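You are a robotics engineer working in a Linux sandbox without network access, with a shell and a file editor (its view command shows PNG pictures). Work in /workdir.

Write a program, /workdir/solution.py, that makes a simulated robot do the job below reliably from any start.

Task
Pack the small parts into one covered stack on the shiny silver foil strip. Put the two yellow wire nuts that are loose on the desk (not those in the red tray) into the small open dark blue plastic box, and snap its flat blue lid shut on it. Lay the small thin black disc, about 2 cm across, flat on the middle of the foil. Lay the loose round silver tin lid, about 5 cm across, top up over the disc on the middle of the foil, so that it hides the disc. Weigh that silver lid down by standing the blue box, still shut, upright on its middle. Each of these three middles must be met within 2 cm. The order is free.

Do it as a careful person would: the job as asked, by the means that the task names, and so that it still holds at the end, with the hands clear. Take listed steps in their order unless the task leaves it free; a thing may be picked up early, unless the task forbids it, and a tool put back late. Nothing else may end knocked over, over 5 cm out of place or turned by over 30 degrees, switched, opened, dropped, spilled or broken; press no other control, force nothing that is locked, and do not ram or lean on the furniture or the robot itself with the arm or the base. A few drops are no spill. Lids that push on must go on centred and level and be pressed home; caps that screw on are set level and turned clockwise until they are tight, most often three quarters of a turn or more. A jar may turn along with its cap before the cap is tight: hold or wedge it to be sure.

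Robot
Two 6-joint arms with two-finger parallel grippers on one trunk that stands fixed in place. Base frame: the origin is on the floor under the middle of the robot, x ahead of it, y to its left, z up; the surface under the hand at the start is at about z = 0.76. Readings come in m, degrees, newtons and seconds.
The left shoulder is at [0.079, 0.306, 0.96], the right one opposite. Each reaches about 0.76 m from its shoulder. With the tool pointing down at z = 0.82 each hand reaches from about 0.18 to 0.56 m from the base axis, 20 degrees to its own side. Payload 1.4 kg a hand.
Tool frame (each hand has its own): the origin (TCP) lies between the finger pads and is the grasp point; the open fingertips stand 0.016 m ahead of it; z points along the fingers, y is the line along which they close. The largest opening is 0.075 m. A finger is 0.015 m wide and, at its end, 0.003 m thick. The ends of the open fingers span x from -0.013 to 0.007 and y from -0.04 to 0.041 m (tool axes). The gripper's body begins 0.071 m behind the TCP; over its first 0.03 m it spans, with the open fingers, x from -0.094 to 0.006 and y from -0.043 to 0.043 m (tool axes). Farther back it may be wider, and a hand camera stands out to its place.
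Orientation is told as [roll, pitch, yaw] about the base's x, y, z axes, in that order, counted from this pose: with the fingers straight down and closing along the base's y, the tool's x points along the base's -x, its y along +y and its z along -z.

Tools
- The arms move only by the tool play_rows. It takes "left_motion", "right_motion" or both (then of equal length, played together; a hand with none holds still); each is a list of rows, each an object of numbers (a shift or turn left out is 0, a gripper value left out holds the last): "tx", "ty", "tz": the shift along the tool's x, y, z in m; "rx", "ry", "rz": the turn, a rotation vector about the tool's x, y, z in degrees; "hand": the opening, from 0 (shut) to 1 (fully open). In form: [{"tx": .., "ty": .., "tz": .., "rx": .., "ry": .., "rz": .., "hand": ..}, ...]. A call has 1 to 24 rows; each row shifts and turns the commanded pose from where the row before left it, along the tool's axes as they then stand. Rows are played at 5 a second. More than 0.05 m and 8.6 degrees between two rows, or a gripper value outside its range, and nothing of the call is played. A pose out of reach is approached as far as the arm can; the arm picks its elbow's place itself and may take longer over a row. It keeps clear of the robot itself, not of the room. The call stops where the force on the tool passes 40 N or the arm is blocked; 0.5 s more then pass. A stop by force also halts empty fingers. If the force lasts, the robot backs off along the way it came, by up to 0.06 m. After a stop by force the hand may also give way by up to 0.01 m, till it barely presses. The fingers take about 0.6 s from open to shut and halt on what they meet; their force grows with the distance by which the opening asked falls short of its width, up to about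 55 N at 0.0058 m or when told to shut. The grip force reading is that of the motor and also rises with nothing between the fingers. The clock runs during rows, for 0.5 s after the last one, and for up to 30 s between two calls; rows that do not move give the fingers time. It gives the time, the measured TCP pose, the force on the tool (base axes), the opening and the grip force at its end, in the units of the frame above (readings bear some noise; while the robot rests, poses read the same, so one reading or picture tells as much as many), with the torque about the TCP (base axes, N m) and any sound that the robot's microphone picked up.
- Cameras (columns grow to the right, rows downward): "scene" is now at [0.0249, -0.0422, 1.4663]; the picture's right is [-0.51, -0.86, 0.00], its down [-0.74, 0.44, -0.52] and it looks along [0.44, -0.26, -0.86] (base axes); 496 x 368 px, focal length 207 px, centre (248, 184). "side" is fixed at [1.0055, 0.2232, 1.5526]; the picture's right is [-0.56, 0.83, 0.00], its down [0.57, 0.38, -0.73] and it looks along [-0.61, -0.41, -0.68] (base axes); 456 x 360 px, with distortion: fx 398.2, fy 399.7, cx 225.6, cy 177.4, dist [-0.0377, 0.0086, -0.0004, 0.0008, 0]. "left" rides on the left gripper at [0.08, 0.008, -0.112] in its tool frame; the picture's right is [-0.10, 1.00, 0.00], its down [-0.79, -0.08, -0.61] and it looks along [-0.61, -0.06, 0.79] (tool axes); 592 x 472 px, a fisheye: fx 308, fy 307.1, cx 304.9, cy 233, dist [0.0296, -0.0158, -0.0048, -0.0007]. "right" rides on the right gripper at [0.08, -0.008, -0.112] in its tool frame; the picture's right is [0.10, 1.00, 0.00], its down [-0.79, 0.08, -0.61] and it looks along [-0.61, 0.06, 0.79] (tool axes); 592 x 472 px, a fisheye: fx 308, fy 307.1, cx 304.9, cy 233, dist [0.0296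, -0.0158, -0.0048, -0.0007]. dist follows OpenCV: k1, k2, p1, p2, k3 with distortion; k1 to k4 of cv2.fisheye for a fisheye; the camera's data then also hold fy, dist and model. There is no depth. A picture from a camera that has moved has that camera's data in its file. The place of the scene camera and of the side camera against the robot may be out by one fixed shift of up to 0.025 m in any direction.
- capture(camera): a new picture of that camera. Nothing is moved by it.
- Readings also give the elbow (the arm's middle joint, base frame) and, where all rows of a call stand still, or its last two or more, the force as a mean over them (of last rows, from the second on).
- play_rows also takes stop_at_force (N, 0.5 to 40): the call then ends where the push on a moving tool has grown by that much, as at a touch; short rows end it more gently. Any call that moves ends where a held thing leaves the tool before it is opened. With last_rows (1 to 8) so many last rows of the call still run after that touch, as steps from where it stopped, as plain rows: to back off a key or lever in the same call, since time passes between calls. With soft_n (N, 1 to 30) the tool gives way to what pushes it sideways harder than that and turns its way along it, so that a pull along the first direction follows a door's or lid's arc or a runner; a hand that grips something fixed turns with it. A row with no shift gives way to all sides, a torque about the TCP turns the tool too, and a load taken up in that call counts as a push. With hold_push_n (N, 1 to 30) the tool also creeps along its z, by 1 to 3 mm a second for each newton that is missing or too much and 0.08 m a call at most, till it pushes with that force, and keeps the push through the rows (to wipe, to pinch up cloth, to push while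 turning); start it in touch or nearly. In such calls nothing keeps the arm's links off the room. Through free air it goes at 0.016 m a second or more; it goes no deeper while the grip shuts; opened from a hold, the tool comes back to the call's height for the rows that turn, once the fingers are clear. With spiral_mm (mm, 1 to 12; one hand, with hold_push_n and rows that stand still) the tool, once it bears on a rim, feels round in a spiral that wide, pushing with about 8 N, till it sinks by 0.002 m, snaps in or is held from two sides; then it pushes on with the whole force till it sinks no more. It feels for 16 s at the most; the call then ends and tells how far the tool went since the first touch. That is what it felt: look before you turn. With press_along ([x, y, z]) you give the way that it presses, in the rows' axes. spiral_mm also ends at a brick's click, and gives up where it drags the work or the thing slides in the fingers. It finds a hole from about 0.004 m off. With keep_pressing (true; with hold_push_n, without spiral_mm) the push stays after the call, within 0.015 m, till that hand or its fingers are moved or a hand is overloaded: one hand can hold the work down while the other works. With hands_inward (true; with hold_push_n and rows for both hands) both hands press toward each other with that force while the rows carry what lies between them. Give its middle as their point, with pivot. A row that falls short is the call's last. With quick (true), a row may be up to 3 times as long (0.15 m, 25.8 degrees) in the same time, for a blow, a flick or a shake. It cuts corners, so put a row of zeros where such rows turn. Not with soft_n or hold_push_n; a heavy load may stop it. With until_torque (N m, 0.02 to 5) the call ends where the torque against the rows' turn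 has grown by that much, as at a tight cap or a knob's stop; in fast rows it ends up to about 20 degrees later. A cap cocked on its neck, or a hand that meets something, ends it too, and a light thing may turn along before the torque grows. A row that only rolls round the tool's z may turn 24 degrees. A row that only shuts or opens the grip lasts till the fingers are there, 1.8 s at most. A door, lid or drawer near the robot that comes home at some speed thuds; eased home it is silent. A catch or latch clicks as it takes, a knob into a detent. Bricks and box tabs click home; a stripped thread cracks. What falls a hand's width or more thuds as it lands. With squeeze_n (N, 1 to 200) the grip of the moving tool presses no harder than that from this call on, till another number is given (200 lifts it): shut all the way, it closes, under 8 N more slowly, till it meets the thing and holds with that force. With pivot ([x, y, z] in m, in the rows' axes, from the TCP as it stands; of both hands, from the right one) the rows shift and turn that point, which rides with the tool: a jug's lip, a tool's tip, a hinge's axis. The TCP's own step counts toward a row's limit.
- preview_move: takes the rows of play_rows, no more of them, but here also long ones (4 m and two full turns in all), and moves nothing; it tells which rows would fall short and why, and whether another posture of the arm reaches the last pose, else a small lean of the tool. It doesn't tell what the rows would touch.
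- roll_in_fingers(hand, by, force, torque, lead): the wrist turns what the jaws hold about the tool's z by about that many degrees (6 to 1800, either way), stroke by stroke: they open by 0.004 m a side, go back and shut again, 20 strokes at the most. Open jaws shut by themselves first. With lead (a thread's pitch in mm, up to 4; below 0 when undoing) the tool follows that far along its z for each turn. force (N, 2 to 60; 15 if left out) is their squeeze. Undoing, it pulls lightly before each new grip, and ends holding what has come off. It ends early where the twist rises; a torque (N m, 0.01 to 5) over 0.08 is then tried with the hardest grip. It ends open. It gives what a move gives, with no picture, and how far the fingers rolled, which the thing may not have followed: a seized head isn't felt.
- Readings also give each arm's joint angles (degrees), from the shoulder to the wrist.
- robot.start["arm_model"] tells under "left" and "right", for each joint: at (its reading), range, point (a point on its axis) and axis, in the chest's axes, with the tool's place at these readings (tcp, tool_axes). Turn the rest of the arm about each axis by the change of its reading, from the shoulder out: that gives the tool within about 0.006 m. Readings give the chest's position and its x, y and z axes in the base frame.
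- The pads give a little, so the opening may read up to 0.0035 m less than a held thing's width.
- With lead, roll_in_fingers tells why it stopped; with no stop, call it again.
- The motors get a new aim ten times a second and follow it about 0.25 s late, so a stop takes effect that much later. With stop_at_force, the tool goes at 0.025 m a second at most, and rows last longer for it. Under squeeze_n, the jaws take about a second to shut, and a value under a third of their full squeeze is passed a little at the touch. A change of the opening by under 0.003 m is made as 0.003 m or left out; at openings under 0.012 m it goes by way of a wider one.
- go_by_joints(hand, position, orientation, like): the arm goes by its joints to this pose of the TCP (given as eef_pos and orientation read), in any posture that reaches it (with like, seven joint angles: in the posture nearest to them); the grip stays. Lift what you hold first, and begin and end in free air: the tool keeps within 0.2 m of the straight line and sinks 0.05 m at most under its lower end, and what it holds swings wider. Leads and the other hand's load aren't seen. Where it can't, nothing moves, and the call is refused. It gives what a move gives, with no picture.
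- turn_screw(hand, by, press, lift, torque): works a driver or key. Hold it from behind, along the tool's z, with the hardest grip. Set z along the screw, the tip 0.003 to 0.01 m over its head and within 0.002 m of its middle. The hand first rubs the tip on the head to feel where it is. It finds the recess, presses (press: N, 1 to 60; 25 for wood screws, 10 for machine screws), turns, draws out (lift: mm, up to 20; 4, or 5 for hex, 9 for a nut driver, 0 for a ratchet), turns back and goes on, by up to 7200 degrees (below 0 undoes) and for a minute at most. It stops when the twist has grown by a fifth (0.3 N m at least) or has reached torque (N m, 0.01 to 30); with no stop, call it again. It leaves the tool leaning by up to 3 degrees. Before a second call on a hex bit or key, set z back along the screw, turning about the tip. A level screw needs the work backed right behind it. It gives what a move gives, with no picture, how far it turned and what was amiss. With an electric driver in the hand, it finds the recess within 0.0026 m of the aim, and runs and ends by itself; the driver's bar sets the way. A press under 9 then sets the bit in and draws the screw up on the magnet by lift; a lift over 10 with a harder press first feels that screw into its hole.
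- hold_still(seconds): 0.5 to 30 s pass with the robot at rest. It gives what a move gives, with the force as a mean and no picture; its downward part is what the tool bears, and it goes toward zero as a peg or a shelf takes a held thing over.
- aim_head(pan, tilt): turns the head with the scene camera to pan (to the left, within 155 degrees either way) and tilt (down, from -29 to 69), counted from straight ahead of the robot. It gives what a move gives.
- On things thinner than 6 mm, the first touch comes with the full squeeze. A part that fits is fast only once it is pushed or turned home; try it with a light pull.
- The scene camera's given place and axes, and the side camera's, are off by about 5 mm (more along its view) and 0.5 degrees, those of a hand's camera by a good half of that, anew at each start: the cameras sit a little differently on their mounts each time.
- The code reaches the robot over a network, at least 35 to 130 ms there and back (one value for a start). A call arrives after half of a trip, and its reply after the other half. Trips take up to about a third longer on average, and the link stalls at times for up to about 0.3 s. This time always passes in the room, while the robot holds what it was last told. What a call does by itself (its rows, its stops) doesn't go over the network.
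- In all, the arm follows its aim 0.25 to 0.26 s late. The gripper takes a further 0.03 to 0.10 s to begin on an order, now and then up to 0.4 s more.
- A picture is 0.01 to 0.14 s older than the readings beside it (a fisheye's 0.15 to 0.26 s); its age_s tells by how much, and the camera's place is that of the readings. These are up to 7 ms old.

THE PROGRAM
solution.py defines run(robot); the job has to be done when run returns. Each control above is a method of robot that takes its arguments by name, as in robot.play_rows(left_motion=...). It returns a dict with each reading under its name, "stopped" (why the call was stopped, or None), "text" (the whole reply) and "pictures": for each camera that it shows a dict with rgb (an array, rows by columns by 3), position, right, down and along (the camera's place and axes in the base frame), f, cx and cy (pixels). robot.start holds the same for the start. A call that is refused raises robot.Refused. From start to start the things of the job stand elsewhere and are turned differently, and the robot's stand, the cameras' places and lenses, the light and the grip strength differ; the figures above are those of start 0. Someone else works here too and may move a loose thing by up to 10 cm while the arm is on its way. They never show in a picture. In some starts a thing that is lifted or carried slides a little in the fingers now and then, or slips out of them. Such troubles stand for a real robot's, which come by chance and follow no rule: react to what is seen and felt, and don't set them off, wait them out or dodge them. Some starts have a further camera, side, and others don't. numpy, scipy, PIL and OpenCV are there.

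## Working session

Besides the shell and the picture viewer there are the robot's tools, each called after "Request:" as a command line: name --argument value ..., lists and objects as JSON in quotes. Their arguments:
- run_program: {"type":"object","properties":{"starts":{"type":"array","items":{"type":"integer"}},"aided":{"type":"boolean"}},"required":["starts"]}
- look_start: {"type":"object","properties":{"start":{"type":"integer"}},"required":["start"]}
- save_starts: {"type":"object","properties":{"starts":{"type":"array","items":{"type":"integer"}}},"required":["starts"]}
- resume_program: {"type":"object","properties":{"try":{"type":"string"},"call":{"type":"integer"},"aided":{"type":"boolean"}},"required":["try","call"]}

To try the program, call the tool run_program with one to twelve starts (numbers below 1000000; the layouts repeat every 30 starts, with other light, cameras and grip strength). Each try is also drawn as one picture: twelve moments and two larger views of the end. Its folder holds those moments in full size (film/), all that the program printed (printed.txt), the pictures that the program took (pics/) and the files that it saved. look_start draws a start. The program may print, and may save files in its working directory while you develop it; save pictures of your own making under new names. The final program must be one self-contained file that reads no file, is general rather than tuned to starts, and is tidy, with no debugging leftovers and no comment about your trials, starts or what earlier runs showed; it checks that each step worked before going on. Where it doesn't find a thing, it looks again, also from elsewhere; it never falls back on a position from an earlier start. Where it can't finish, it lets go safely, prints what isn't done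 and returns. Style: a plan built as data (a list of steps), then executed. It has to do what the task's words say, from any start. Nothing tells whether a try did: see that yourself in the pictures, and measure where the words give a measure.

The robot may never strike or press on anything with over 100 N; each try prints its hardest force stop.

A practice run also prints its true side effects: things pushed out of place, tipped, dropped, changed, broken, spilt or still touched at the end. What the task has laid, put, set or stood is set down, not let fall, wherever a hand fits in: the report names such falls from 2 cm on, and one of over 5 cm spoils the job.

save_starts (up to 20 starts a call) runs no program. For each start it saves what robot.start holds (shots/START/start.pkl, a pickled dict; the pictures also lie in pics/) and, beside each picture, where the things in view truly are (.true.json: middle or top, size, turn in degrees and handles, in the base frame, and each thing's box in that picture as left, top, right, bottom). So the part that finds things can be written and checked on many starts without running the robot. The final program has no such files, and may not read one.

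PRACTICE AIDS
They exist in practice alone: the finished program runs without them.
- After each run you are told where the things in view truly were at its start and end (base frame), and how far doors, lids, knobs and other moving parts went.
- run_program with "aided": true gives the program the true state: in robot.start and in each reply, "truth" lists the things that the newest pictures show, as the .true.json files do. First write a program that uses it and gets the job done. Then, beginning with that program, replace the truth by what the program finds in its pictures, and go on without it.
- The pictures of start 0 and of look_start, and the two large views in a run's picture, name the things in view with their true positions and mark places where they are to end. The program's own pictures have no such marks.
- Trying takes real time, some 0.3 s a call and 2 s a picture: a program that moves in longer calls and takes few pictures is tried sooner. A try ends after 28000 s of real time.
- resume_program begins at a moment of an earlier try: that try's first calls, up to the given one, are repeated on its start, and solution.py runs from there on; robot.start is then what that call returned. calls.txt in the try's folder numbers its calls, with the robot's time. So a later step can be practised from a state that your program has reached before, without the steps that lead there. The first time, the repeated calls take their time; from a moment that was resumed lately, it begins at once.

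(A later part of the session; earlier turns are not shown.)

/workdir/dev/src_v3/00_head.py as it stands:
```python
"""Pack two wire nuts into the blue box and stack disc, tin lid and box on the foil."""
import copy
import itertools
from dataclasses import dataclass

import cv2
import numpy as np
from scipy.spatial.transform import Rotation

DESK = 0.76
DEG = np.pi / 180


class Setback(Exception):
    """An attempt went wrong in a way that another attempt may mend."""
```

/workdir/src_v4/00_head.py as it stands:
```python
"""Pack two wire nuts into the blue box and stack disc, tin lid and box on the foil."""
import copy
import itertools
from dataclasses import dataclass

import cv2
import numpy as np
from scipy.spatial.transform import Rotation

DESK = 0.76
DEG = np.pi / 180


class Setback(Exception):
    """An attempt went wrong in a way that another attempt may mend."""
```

```bash
cd /workdir && ls && wc -l src/*.py && cat mk.sh && cp -r src src_v5 && cat src/00_head.py src/10_geom.py src/20_arm.py
```

```text
__pycache__
build
dev
mk.sh
pics
runs
shots
solution.py
src
src_v4
start0
view
   17 src/00_head.py
   81 src/10_geom.py
  220 src/20_arm.py
  177 src/30_view.py
  187 src/40_calib.py
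  168 src/50_things.py
  234 src/60_scene.py
   81 src/70_plan.py
  305 src/80_work.py
  197 src/85_place.py
   97 src/90_job.py
 1764 total
#!/bin/bash
# usage: mk.sh [tail files]
cd /workdir; cat src/*.py > build/lib.py; cat build/lib.py "$@" > solution.py; python3 -m py_compile solution.py && wc -l solution.py
"""Pack two wire nuts into the blue box and stack disc, tin lid and box on the foil."""
import copy
import itertools
import re
from dataclasses import dataclass

import cv2
import numpy as np
from scipy.spatial.transform import Rotation

DESK = 0.76
DEG = np.pi / 180


class Setback(Exception):
    """An attempt went wrong in a way that another attempt may mend."""


# ---------------------------------------------------------------- geometry

FINGERS_DOWN = np.diag([-1.0, 1.0, -1.0])
TIP = np.array([-0.003, 0.0, 0.016])      # between the fingertips, in the tool's frame


def turn(vector):
    return cv2.Rodrigues(np.asarray(vector, float))[0]


def turn_vector(matrix):
    return Rotation.from_matrix(matrix).as_rotvec()


def frame(axes, origin):
    result = np.eye(4)
    result[:3, :3], result[:3, 3] = axes, origin
    return result


def frame_from_columns(columns, origin):
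    u, _, vt = np.linalg.svd(np.array(columns, float).T)
    return frame(u @ vt, origin)


def apply(pose, points):
    return points @ pose[:3, :3].T + pose[:3, 3]


def difference(pose, other):
    """The shift and the turn, both in base axes, that lead from other to pose."""
    return np.r_[pose[:3, 3] - other[:3, 3], turn_vector(pose[:3, :3] @ other[:3, :3].T)]


def wrap(angle, period=2 * np.pi):
    return (angle + period / 2) % period - period / 2


def heading(yaw):
    return np.array([np.cos(yaw), np.sin(yaw)])


def tool_pose(aim):
    """An aim is (x, y, z, yaw, lean): where the fingertips are, how the hand is turned
    about the vertical, and how far the fingers lean forward about their closing line."""
    axes = turn([0, 0, aim[3]]) @ turn([0, -aim[4], 0]) @ FINGERS_DOWN
    return frame(axes, np.asarray(aim[:3]) - axes @ TIP)


def raised(aim, height):
    return aim + [0, 0, height, 0, 0]


# The hand's shape in the tool's frame. A finger is a wedge; each section gives its z,
# its span along x and its thickness.
FINGER = [(0.016, -0.008, 0.0065, 0.003), (0.0, -0.023, 0.007, 0.008), (-0.024, -0.047, 0.007, 0.0125),
          (-0.044, -0.068, 0.007, 0.024), (-0.06, -0.085, 0.007, 0.028)]
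PLATE_EDGE, PLATE_TOP = 0.164, 0.858      # the plate that the arms stand on


def finger_sections(side, opening):
    return np.array([[(x, side * (opening / 2 + out), z) for x in (back, front) for out in (0, thick)]
                     for z, back, front, thick in FINGER])


def finger_points(opening, step):
    """Points on both fingers, `step` apart along them."""
    table = np.array(FINGER)[::-1]
    z = np.arange(TIP[2], table[0, 0], -step)
    back, front, thick = (np.interp(z, table[:, 0], column) for column in table.T[1:])
    return np.concatenate([np.c_[back + part * (front - back), side * (opening / 2 + out * thick), z]
                           for side in (-1, 1) for out in (0, 1) for part in np.linspace(0, 1, 5)])


def hand_points(opening):
    """Points on the fingers and on the undersides of the gripper's body and its camera."""
    body = np.mgrid[-0.094:0.006:11j, -0.045:0.045:10j, -0.071:-0.071:1j]
    camera = np.mgrid[0.01:0.1:10j, -0.03:0.03:7j, -0.088:-0.088:1j]
    return np.concatenate([finger_points(opening, 0.004), body.reshape(3, -1).T, camera.reshape(3, -1).T])


# ---------------------------------------------------------------- arms

JOINTS = [0, 1, 3, 4, 5, 6]
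MAX_OPENING = 0.075
SHOULDER_ROOM = 0.085                                         # kept between the camera and the arm's own base
JOINT_STIFFNESS = np.array([80, 80, 80, 10, 10, 10.0])        # N m per radian
JOINT_PLAY = np.array([-0.17, -0.03, 0, -0.02, -0.06, -0.04]) * DEG
JOINT_SAG = np.array([0, 0.9, 0.3, 6.3, 10, 0]) * DEG         # per metre of the hand's lever
HAND_CENTRE = np.array([-0.04, 0, -0.1])
USUAL_ERRORS = np.r_[np.zeros(10), -0.8 * DEG, np.zeros(7)]
JOINT_TRAIL = np.array([0.2, 0.6, 0.28, 0.2, 0.24, 0.28]) * DEG   # by which friction holds it back


class Arm:
    """One arm, steered in true coordinates.

    `errors` holds what the calibration has found: six joint offsets, then the shift and
    turn of the arm's base, then those of the camera on its mount.
    """

    def __init__(self, robot, side):
        start = robot.start
        model = start["arm_model"][side]
        chest = np.array(start["chest position"])
        self.robot, self.side, self.reply = robot, side, start
        self.sign = 1 if side == "left" else -1
        self.zero = np.radians(model["at"])[JOINTS]
        self.range = np.radians(model["range"])[JOINTS]
        self.points = np.array(model["point"])[JOINTS] + chest
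        self.axes = np.array(model["axis"])[JOINTS]
        self.axes /= np.linalg.norm(self.axes, axis=1, keepdims=True)
        self.zero_pose = frame_from_columns(model["tool_axes"], model["tcp"] + chest)
        self.mount = np.linalg.inv(self.zero_pose) @ camera_pose(start["pictures"][side])
        self.expected_errors = USUAL_ERRORS.copy()
        self.errors = USUAL_ERRORS.copy()
        self.angles = self.zero.copy()
        self.command = self.zero_pose.copy()
        self.aim = self.present_aim()
        self.drag = np.zeros(6)        # from -1 to 1: which way friction holds each joint back
        self.drift = np.zeros(6)       # what each joint has lately lagged beyond that
        self.astray = False            # a stop has left the commanded pose unknown
        self.shunned = []              # aims that have been tried before and did not serve
        self.greys = []                # the hand's colour in each of its camera's pictures

    # -- kinematics

    def forward(self, angles):
        """The tool's pose at these joint angles, and its Jacobian."""
        pose, axes, points = np.eye(4), [], []
        for axis, point, change in zip(self.axes, self.points, angles - self.zero):
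            axes.append(pose[:3, :3] @ axis)
            points.append(apply(pose, point))
            spin = turn(axis * change)
            pose = pose @ frame(spin, point - spin @ point)
        pose = pose @ self.zero_pose
        return pose, np.c_[np.cross(axes, pose[:3, 3] - np.array(points)), axes].T

    def inverse(self, pose, angles):
        """The joint angles near `angles` that give this pose, or None."""
        for _ in range(25):
            reached, jacobian = self.forward(angles)
            error = difference(pose, reached)
            if np.abs(error).max() < 1e-5:
                return angles
            step = np.linalg.solve(jacobian.T @ jacobian + 1e-5 * np.eye(6), jacobian.T @ error)
            angles = angles + step * min(1, 0.5 / np.abs(step).max())
        return None

    def unread(self, angles, lag):
        """By how much the joints truly stand beyond their readings."""
        pose, jacobian = self.forward(angles)
        lever = jacobian[2] + np.cross(jacobian[3:].T, pose[:3, :3] @ HAND_CENTRE)[:, 2]
        return self.errors[:6] + JOINT_PLAY * np.clip(lag / (0.2 * DEG), -1, 1) - JOINT_SAG * lever

    def true_base(self):
        tilt = turn(self.errors[9:12])
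        return frame(tilt, self.points[0] - tilt @ self.points[0] + self.errors[6:9])

    def true_mount(self):
        return self.mount @ frame(turn(self.errors[15:]), self.errors[12:15])

    def true_tool(self, angles, lag):
        return self.true_base() @ self.forward(angles + self.unread(angles, lag))[0]

    def angles_for(self, aim, lag=0.0):
        """The joint readings at which the hand truly stands at this aim, or None."""
        bearing = self.bearing(aim)
        near = np.array([-self.sign * bearing, 0.5, 1.5, 1.0, 1.57, self.sign * (aim[3] - bearing)])
        angles = self.inverse(np.linalg.inv(self.true_base()) @ tool_pose(aim), near)
        return None if angles is None else angles - self.unread(angles - self.errors[:6], lag)

    def bearing(self, place):
        return np.arctan2(place[1] - self.points[0, 1], place[0] - self.points[0, 0])

    def ease(self, aim):
        """How far, in radians, the joints stay from their limits at this aim."""
        angles = self.angles_for(aim)
        camera = (tool_pose(aim) @ self.mount)[:2, 3]
        if angles is None or np.linalg.norm(camera - self.points[0, :2]) < SHOULDER_ROOM:
            return -1.0
        return min((angles - self.range[:, 0]).min(), (self.range[:, 1] - angles).min(),
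                   angles[2] - 30 * DEG)

    def reluctance(self, aim):
        """A cost that grows each time an aim like this one has failed."""
        return 1.5 * sum(np.linalg.norm((aim - other)[:2]) < 0.01 and np.abs(aim - other)[3:].max() < 20 * DEG
                         for other in self.shunned)

    # -- readings

    def reading(self, name):
        return self.reply[f"{self.side}_{name}"]

    @property
    def width(self):
        return self.reading("gripper_width")

    def read_pose(self):
        axes = Rotation.from_euler("xyz", self.reading("orientation"), degrees=True).as_matrix()
        return frame(axes @ FINGERS_DOWN, self.reading("eef_pos"))

    def lag(self):
        commanded = self.inverse(self.command, self.angles)
        return np.zeros(6) if commanded is None else commanded - self.angles

    def tool(self):
        return self.true_tool(self.angles, self.lag())

    def present_aim(self):
        pose = self.tool()
        tip = apply(pose, TIP)
        yaw = np.arctan2(-pose[0, 1], pose[1, 1])
        yaw = self.bearing(tip) + wrap(yaw - self.bearing(tip))
        return np.r_[tip, yaw, np.arctan2(pose[:2, 2] @ heading(yaw), -pose[2, 2])]

    def note(self, reply):
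        self.reply = reply
        guess = np.radians(self.reading("joint angles"))[JOINTS]
        angles = self.inverse(self.read_pose(), guess)
        self.angles = guess if angles is None else angles

    # -- moves

    def rows_through(self, poses):
        rows = []
        for before, after in zip([self.command] + poses, poses):
            step = np.linalg.inv(before) @ after
            values = np.r_[step[:3, 3], turn_vector(step[:3, :3]) / DEG]
            rows.append(dict(zip(("tx", "ty", "tz", "rx", "ry", "rz"), map(float, values))))
        return rows

    def play(self, poses):
        for first in range(0, len(poses), 24):
            part = poses[first:first + 24]
            self.note(self.robot.play_rows(**{self.side + "_motion": self.rows_through(part)}))
            self.command = part[-1]
            if self.reply["stopped"] or "out of reach" in self.reply["text"]:
                self.astray = True
                raise Setback(f"the {self.side} arm was stopped: {self.reply['stopped'] or 'out of reach'}")

    def move(self, *aims, pace=0.03):
        """Go through these aims in straight lines, leading each joint by what it trails."""
        path = []
        for start, end in zip((self.aim,) + aims, aims):
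            change = np.asarray(end) - start
            count = int(max(np.linalg.norm(change[:3]) / pace, np.linalg.norm(change[3:]) / (6 * DEG))) + 1
            path += [start + change * (i + 1) / count for i in range(count)]
        angles, lag, poses = self.angles, self.lag(), []
        for aim in path:
            wanted = self.angles_for(aim, lag)
            if wanted is None:
                raise Setback(f"the {self.side} arm cannot follow the way")
            way = wanted - angles
            self.drag += (np.sign(way) - self.drag) * np.tanh(np.abs(way) / (0.15 * DEG))
            lag = self.drift + JOINT_TRAIL * self.drag
            angles = self.angles_for(aim, lag)
            poses.append(self.forward(angles + lag)[0])
        self.aim = np.array(aims[-1], float)
        self.play(poses)
        self.drift += 0.3 * np.clip(self.lag() - lag, -0.4 * DEG, 0.4 * DEG)

    def miss(self):
        """From the fingertips to where they were last sent."""
        return (self.aim - self.present_aim())[:3]

    def push_down(self, force):
        """Press straight down with this force, by winding up the soft joints."""
        wound = self.angles - self.forward(self.angles)[1][2] * force / JOINT_STIFFNESS
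        before = self.angles + self.lag()
        self.play([self.forward(before + (wound - before) * part)[0] for part in (0.25, 0.5, 0.75, 1)])

    def may_reach(self, aim):
        """Ask the robot whether it would come down to this aim without meeting itself."""
        poses = [self.forward(self.angles_for(raised(aim, height)))[0] for height in (0.05, 0.03, 0.02, 0.01, 0)]
        text = self.robot.preview_move(**{self.side + "_motion": self.rows_through(poses)})["text"]
        return not re.search(r"fall short: row (1, )?[2-5]", text)

    def regain_command(self):
        """After a stop the commanded pose is unknown: rise a little and set it anew."""
        self.command = self.read_pose()
        poses = [frame(np.eye(3), [0, 0, height]) @ self.command for height in (0.01, 0.025, 0.04)]
        self.note(self.robot.play_rows(**{self.side + "_motion": self.rows_through(poses)}))
        self.command = self.read_pose()
        self.note(self.robot.go_by_joints(hand=self.side, position=self.reading("eef_pos"),
                                          orientation=self.reading("orientation"),
                                          like=self.reading("joint angles")))
        self.aim, self.astray = self.present_aim(), False

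    def rest(self, seconds=0.5):
        self.note(self.robot.hold_still(seconds=seconds))

    def grip(self, opening, **options):
        row = {"hand": float(np.clip(opening / MAX_OPENING, 0, 1))}
        self.note(self.robot.play_rows(**{self.side + "_motion": [row]}, **options))


def camera_pose(picture):
    return frame_from_columns([picture[k] for k in ("right", "down", "along")], picture["position"])
```

```bash
cd /workdir && cat src/30_view.py src/40_calib.py
```

```text
# ---------------------------------------------------------------- pictures

CELL = 0.001                                   # the desk is mapped in cells of this size
MAP_ORIGIN = np.array([0.12, -0.52])
MAP_SHAPE = (560, 1200)
COLOUR_STEPS = 64                              # kept of each level of a smoothed picture


def cell_places(step):
    """The middles of the map's blocks of step by step cells."""
    i, j = np.mgrid[:MAP_SHAPE[0] // step, :MAP_SHAPE[1] // step]
    return MAP_ORIGIN + CELL * (np.stack([i, j], -1) * step + (step - 1) / 2)


def at_height(places, z):
    places = np.asarray(places, float)
    return np.concatenate([places, np.full(places.shape[:-1] + (1,), z)], -1)


def blur(image, sigma):
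    return cv2.GaussianBlur(image, (0, 0), sigma)


def sample(image, pixels, interpolation=cv2.INTER_LINEAR):
    """The image's values at a two-dimensional array of pixels; zero outside it."""
    return cv2.remap(image, np.ascontiguousarray(pixels, np.float32), None, interpolation)


def marked(mask, pixels):
    """Which of these pixels the mask marks; none outside the picture."""
    return sample(mask, pixels[None], cv2.INTER_NEAREST)[0] > 0


def disk(radius):
    return cv2.getStructuringElement(cv2.MORPH_ELLIPSE, (2 * radius + 1, 2 * radius + 1))


class View:
    """A picture from a hand camera, with the pose that the calibration gives it."""

    def __init__(self, arm, picture):
        self.arm, self.rgb, self.opening = arm, picture["rgb"], arm.width
        self.focal = np.array([picture["f"], picture["fy"]])
        self.centre = np.array([picture["cx"], picture["cy"]])
        self.lens = np.r_[picture["dist"][::-1], 1]
        self.angles = arm.inverse(camera_pose(picture) @ np.linalg.inv(arm.mount), arm.angles)
        self.lag = arm.lag()
        self.slack = np.zeros(6)               # what the arm's calibration leaves unexplained
        self.update_pose()
        self.mask_robot()
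        self.sort_colours()
        self.grain = self.bare = None

    def update_pose(self):
        arm = self.arm
        pose = arm.true_tool(self.angles, self.lag) @ arm.true_mount()
        self.pose = frame(turn(self.slack[3:]) @ pose[:3, :3], pose[:3, 3] + self.slack[:3])

    def tool(self):
        return self.pose @ np.linalg.inv(self.arm.true_mount())

    def sensitivity(self):
        """How the camera's pose changes with each of the arm's errors."""
        tool, jacobian = self.arm.forward(self.angles + self.arm.errors[:6])
        jacobian[:3] += np.cross(jacobian[3:].T, tool[:3, :3] @ self.arm.mount[:3, 3]).T
        by_base = np.eye(6)
        by_base[:3, 3:] = np.cross(np.eye(3), self.pose[:3, 3] - self.arm.points[0]).T
        return np.c_[jacobian, by_base, np.kron(np.eye(2), self.pose[:3, :3])]

    def project(self, points):
        local = (points - self.pose[:3, 3]) @ self.pose[:3, :3]
        radius = np.hypot(local[..., 0], local[..., 1]) + 1e-12
        angle = np.minimum(np.arctan2(radius, local[..., 2]), 1.4)
        scale = angle * np.polyval(self.lens, angle ** 2) / radius
        return self.centre + self.focal * scale[..., None] * local[..., :2]

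    def on_plane(self, pixels, z):
        """Where the rays through these pixels meet the level plane at height z."""
        flat = (pixels - self.centre) / self.focal
        radius = np.linalg.norm(flat, axis=-1, keepdims=True) + 1e-12
        angle = radius
        for _ in range(6):
            angle = radius / np.polyval(self.lens, angle ** 2)
        rays = np.concatenate([flat * np.sin(angle) / radius, np.cos(angle)], -1) @ self.pose[:3, :3].T
        return self.pose[:3, 3] + rays * (z - self.pose[2, 3]) / np.minimum(rays[..., 2:], -1e-3)

    def slant(self, places):
        """The tangent of the angle from the vertical at which these places of the desk are seen."""
        return np.linalg.norm(places - self.pose[:2, 3], axis=-1) / (self.pose[2, 3] - DESK)

    def paint(self, mask, points):
        cv2.fillConvexPoly(mask, cv2.convexHull(self.project(points).round().astype(np.int32)), 1)

    def mask_hand(self):
        """The pixels that the hand covers or that lie outside the lens's circle."""
        pixels = np.mgrid[:self.rgb.shape[0], :self.rgb.shape[1]][::-1].transpose(1, 2, 0)
        mask = (np.linalg.norm((pixels - self.centre) / self.focal, axis=-1) > 0.98).astype(np.uint8)
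        tool = self.tool()
        for side in (-1, 1):
            finger = finger_sections(side, self.opening)
            for pair in zip(finger, finger[1:]):
                self.paint(mask, apply(tool, np.concatenate(pair)))
        mask[int(self.project(apply(tool, np.array([0.007, 0, -0.058])))[1]):] = 1
        return cv2.dilate(mask, disk(2))

    def mask_robot(self):
        """Mark as hidden what the hand and the plate cover."""
        height, width = self.rgb.shape[:2]
        pixels = np.mgrid[2:height:4, 2:width:4][::-1].transpose(1, 2, 0)
        plate = [self.on_plane(pixels, z)[..., 0] < PLATE_EDGE for z in (PLATE_TOP, PLATE_TOP - 0.04)]
        plate = (plate[0] & (self.pose[2, 3] > PLATE_TOP) | plate[1]).astype(np.uint8)
        self.hidden = self.mask_hand() | cv2.resize(plate, (width, height), interpolation=cv2.INTER_NEAREST)

    def foreseen(self, aim):
        """The view that this camera would have from another aim, without its picture."""
        view = copy.copy(self)
        view.pose, view.opening = tool_pose(aim) @ self.arm.true_mount(), self.arm.width
        view.mask_robot()
        return view

    def sort_colours(self):
        """Sort the pixels by colour, against the wood nearby. The hand serves as grey, taken from
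        pictures in which little light off the desk tints it."""
        smooth = blur(self.rgb.astype(np.float32), 1.0)
        self.arm.greys.append(np.median(smooth[-90:-30, 200:400], axis=(0, 1)) + 2)
        grey = sorted(self.arm.greys, key=lambda grey: grey[0] / grey[2])[min(len(self.arm.greys) // 4, 3)]
        self.colour = np.uint16(smooth * (COLOUR_STEPS * grey[1] / grey))
        red, green, blue = np.log((smooth + 2) * (grey[1] / grey)).transpose(2, 0, 1)
        warm, yellow = 1.5 * red - green - 0.5 * blue, green - blue
        brown = (self.hidden == 0) & (warm > 0.25) & (red - green > 0.12) & (red - green < 0.7)

        def nearby(values):
            small = [cv2.resize(np.float32(image), None, fx=0.125, fy=0.125, interpolation=cv2.INTER_AREA)
                     for image in (values * brown, brown)]
            total, share = (blur(image, 3) + 0.05 * blur(image, 12) + 1e-4 * image.mean() for image in small)
            return cv2.resize(total / (share + 1e-9), values.shape[::-1])

        lightness = green - nearby(green)
        plain = warm / np.maximum(nearby(warm), 0.3) < 0.55
        yellow = (yellow - nearby(yellow) > 0.4) & (lightness > -0.2) & (red - green > -0.1)
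        masks = {
            "yellow": yellow,
            "blue": (warm < -0.15) & (red - green < -0.08) & (green < np.log(235)),
            "dark": plain & ((lightness < 0.3) | (green < blur(green, 20) - 0.15)),
            "light": plain & (lightness > 0.55) & (red - green > -0.22),
            "plain": plain,
            "warm": (red - blue > 0.4) & (lightness > -1),
            "wood": ~plain & ~yellow & (red - green > 0.1) & (red - green < 0.9) & (lightness < 0.8),
            "ground": ~plain | (red - blue > 0.3),
        }
        self.masks = {name: mask.astype(np.uint8) for name, mask in masks.items()}

    def showing(self, colour):
        return self.masks[colour] & (1 - self.hidden)

    def plate_edge(self):
        """Where the ground begins to show past the plate, in a picture taken from over its edge."""
        places = np.mgrid[0.11:0.21:0.001, -0.08:0.08:0.004].transpose(1, 2, 0) + [0, self.pose[1, 3]]
        ground = sample(self.masks["ground"], self.project(at_height(places, PLATE_TOP)), cv2.INTER_NEAREST)
        return places[np.cumsum(ground.mean(1) - 0.35).argmin(), 0, 0]

    def lay_flat(self):
        """Spread the grain of the desk, as this picture shows it, over the map."""
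        places = cell_places(4)
        pixels = cv2.resize(self.project(at_height(places, DESK)).astype(np.float32), MAP_SHAPE[::-1])
        steep = self.slant(places) < 1.3
        bare = sample(cv2.erode(self.showing("wood"), disk(3), borderValue=0), pixels, cv2.INTER_NEAREST)
        bare = (bare * np.kron(steep, np.ones((4, 4), np.uint8))).astype(np.float32)
        shade = sample(np.log(self.rgb.sum(2, dtype=np.float32) + 20), pixels, cv2.INTER_CUBIC) * bare
        fine, coarse = (blur(shade, s) / (blur(bare, s) + 1e-4) for s in (1.0, 4.0))
        self.grain, self.bare = np.float16((fine - coarse) * bare), bare.astype(np.uint8)

    def forget_colours(self):
        """Save memory once the picture serves the calibration alone."""
        self.colour = self.masks = None


# ---------------------------------------------------------------- calibration

ERROR_SPREAD = np.r_[np.array([1, 0.7, 0.7, 3, 2.5, 3]) * DEG,
                     [0.005] * 3, np.array([0.3, 0.3, 0.1]) * DEG, [0.0025] * 3, [0.3 * DEG] * 3]
SLACK_SPREAD = np.r_[[0.0004] * 3, [0.08 * DEG] * 3]
PATCH = 18                                     # half the side of a patch of grain, in cells


@dataclass
class Link:
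    """Patches of grain that two views share: their rays, and the weights of their misfit."""
    views: tuple
    rays: tuple
    weights: np.ndarray


def correlation_peak(scores):
    """The place of the best score from the middle, to a fraction of a cell, and its weight."""
    i, j = np.unravel_index(scores.argmax(), scores.shape)
    if scores[i, j] < 0.6 or not (0 < i < len(scores) - 1 and 0 < j < len(scores) - 1):
        return None
    near = scores[i - 1:i + 2, j - 1:j + 2].astype(float)
    slope = np.array([near[2, 1] - near[0, 1], near[1, 2] - near[1, 0]]) / 2
    mixed = (near[2, 2] + near[0, 0] - near[2, 0] - near[0, 2]) / 4
    bend = -np.array([[near[2, 1] + near[0, 1] - 2 * near[1, 1], mixed],
                      [mixed, near[1, 2] + near[1, 0] - 2 * near[1, 1]]])
    if np.linalg.eigvalsh(bend)[0] < 5e-4:
        return None
    shift = np.array([i, j]) - len(scores) // 2 + np.linalg.solve(bend, slope)
    return shift, np.linalg.cholesky(bend / (1.03 - near[1, 1])).T


def link_views(first, second, reach):
    """Find the patches of one view in the other, up to `reach` cells from where expected."""
    outer = PATCH + reach
    shared = cv2.blur((first.bare * second.bare).astype(np.float32), (2 * PATCH, 2 * PATCH))
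    places, shifts, weights = [], [], []
    for i, j in itertools.product(*(range(outer, size - outer, 26) for size in MAP_SHAPE)):
        if shared[i, j] > 0.9:
            peak = correlation_peak(cv2.matchTemplate(
                np.float32(second.grain[i - outer:i + outer + 1, j - outer:j + outer + 1]),
                np.float32(first.grain[i - PATCH:i + PATCH + 1, j - PATCH:j + PATCH + 1]), cv2.TM_CCOEFF_NORMED))
            if peak:
                places.append(MAP_ORIGIN + CELL * np.array([i, j]))
                shifts.append(CELL * peak[0])
                weights.append(3 * peak[1] / CELL)
    if len(places) < 4:
        return None
    ends = np.array(places), np.array(places) + shifts
    rays = tuple(apply(np.linalg.inv(view.pose), at_height(end, DESK)) for view, end in zip((first, second), ends))
    return Link((first, second), rays, np.array(weights))


def ray_feet(view, rays):
    """Where these rays of a view meet the desk."""
    rays = rays @ view.pose[:3, :3].T
    return view.pose[:2, 3] + rays[:, :2] * (DESK - view.pose[2, 3]) / rays[:, 2:]


def foot_slopes(view, feet):
    """How the feet of a view's rays move with a shift and a turn of its camera."""
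    rays = at_height(feet, DESK) - view.pose[:3, 3]
    by_shift = np.tile(np.eye(2, 3), (len(rays), 1, 1))
    by_shift[:, :, 2] = -rays[:, :2] / rays[:, 2:]
    return np.concatenate([by_shift, np.cross(rays[:, None], by_shift)], 2)


class Calibration:
    """Finds the arms' errors by making the desk's grain agree in all their pictures."""

    def __init__(self, arms):
        self.arms, self.views, self.links, self.later = arms, [], [], []

    def partners(self, view, among, count):
        overlap = [int((view.bare[::8, ::8] & other.bare[::8, ::8]).sum()) for other in among]
        return [among[i] for i in np.argsort(overlap)[::-1][:count]]

    def connect(self, view, partners, reach):
        self.links = [link for link in self.links if link.views[0] is not view]
        self.links += filter(None, (link_views(view, other, reach) for other in partners))

    def solve(self, tolerances=(2, 1, 1)):
        """Robust least squares; each round forgives misfits up to its tolerance."""
        shared = 18 * len(self.arms)
        slots = {view: np.arange(6) + 6 * n for n, view in enumerate(self.views)}
        spread = np.r_[np.tile(ERROR_SPREAD, len(self.arms)), np.tile(SLACK_SPREAD, len(self.views))]
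        for tolerance in tolerances:
            normal, slope = np.zeros((6 * len(slots),) * 2), np.zeros(6 * len(slots))
            for link in self.links:
                one, two = map(ray_feet, link.views, link.rays)
                by_one, by_two = (foot_slopes(view, (one + two) / 2) for view in link.views)
                misfit = np.einsum("nij,nj->ni", link.weights, one - two)
                trust = 1 / np.sqrt(tolerance ** 2 + (misfit ** 2).sum(1, keepdims=True))
                rows = (link.weights @ np.concatenate([by_one, -by_two], 2) * trust[..., None]).reshape(-1, 12)
                where = np.concatenate([slots[view] for view in link.views])
                normal[np.ix_(where, where)] += rows.T @ rows
                slope[where] += rows.T @ (misfit * trust).ravel()
            chain = np.eye(len(slope), len(spread), shared)
            for view in self.views:
                first = 18 * self.arms.index(view.arm)
                chain[slots[view], first:first + 18] = view.sensitivity()
            values = np.concatenate([arm.errors - arm.expected_errors for arm in self.arms] + [v.slack for v in self.views])
            values -= np.linalg.solve(chain.T @ normal @ chain + np.diag(spread ** -2.0),
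                                      chain.T @ slope + values / spread ** 2)
            for n, arm in enumerate(self.arms):
                arm.errors = values[18 * n:18 * n + 18] + arm.expected_errors
            for view in self.views:
                view.slack = values[shared + slots[view]]
                view.update_pose()

    def add(self, view):
        """Take in a picture of an arm that is calibrated already; the last twelve are kept."""
        self.later.append(view)
        if len(self.later) > 12:
            oldest = self.later.pop(0)
            self.views.remove(oldest)
            self.links = [link for link in self.links if oldest not in link.views]
        view.lay_flat()
        self.connect(view, self.partners(view, self.views, 3), 5)
        self.views.append(view)
        self.solve()

    def begin_arm(self, views):
        """Calibrate one arm from its first pictures, taking them in one after the other."""
        self.views += views
        for count, view in enumerate(views[1:], 1):
            for stale in views[:count + 1] if count < 5 else [view]:
                stale.update_pose()
                stale.lay_flat()
            self.connect(view, self.partners(view, views[:count], 3), 14)
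            self.solve((30, 15, 8, 4, 2, 1))
        self.relink(views, 6, (4, 2, 1))

    def mosaic(self, arm):
        views = [view for view in self.views if view.arm is arm]
        for view in views:
            view.lay_flat()
        return sum(view.grain for view in views) / np.maximum(sum(view.bare for view in views), 1)

    def join_arms(self):
        """Bring the second arm's map of the grain into register with the first one's."""
        fixed, loose = (np.clip(self.mosaic(arm), -0.05, 0.05).astype(np.float32) for arm in self.arms)
        arm, margin, options = self.arms[1], 70, []
        pivot = (arm.points[0, :2] + arm.errors[6:8] - MAP_ORIGIN) / CELL
        padded = cv2.copyMakeBorder(fixed, *[margin] * 4, cv2.BORDER_CONSTANT)
        for angle in np.arange(-8, 8.1, 0.5):
            turned = cv2.warpAffine(loose, cv2.getRotationMatrix2D(pivot[::-1], angle, 1), MAP_SHAPE[::-1])
            scores = cv2.matchTemplate(padded, turned, cv2.TM_CCORR)
            options.append((scores.max(), angle, np.unravel_index(scores.argmax(), scores.shape)))
        _, angle, place = max(options)
        arm.errors[0] += angle * DEG * np.sign(arm.axes[0, 2])
        arm.errors[6:8] += (np.array(place) - margin) * CELL
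        for view in self.views:
            view.update_pose()
        self.relink(self.views, 8, (8, 4, 2, 1))

    def anchor_to_plate(self):
        """Shift the whole map so that the plate's edge lies where it is known to be."""
        shift = PLATE_EDGE - min(self.views, key=lambda view: view.pose[0, 3]).plate_edge()
        for arm in self.arms:
            arm.errors[6] += shift
            arm.expected_errors[6] += shift
        for view in self.views:
            view.update_pose()
            view.mask_robot()
        self.relink(self.views, 4, (2, 1, 1))

    def proven_desk(self):
        """The places whose grain several pairs of pictures have shown to lie on the desk."""
        cells = []
        for link in self.links:
            one, two = map(ray_feet, link.views, link.rays)
            cells.append(np.round(one[np.linalg.norm(one - two, axis=1) < 0.001] / 0.02))
        cells, counts = np.unique(np.concatenate(cells), axis=0, return_counts=True)
        return 0.02 * cells[counts >= 3]

    def relink(self, views, reach, tolerances):
        for view in views:
            view.lay_flat()
        for view in views:
            partners = []
            for arm in self.arms:
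                partners += self.partners(view, [v for v in views if v.arm is arm and v is not view], 2)
            self.connect(view, partners, reach)
        self.solve(tolerances)
```

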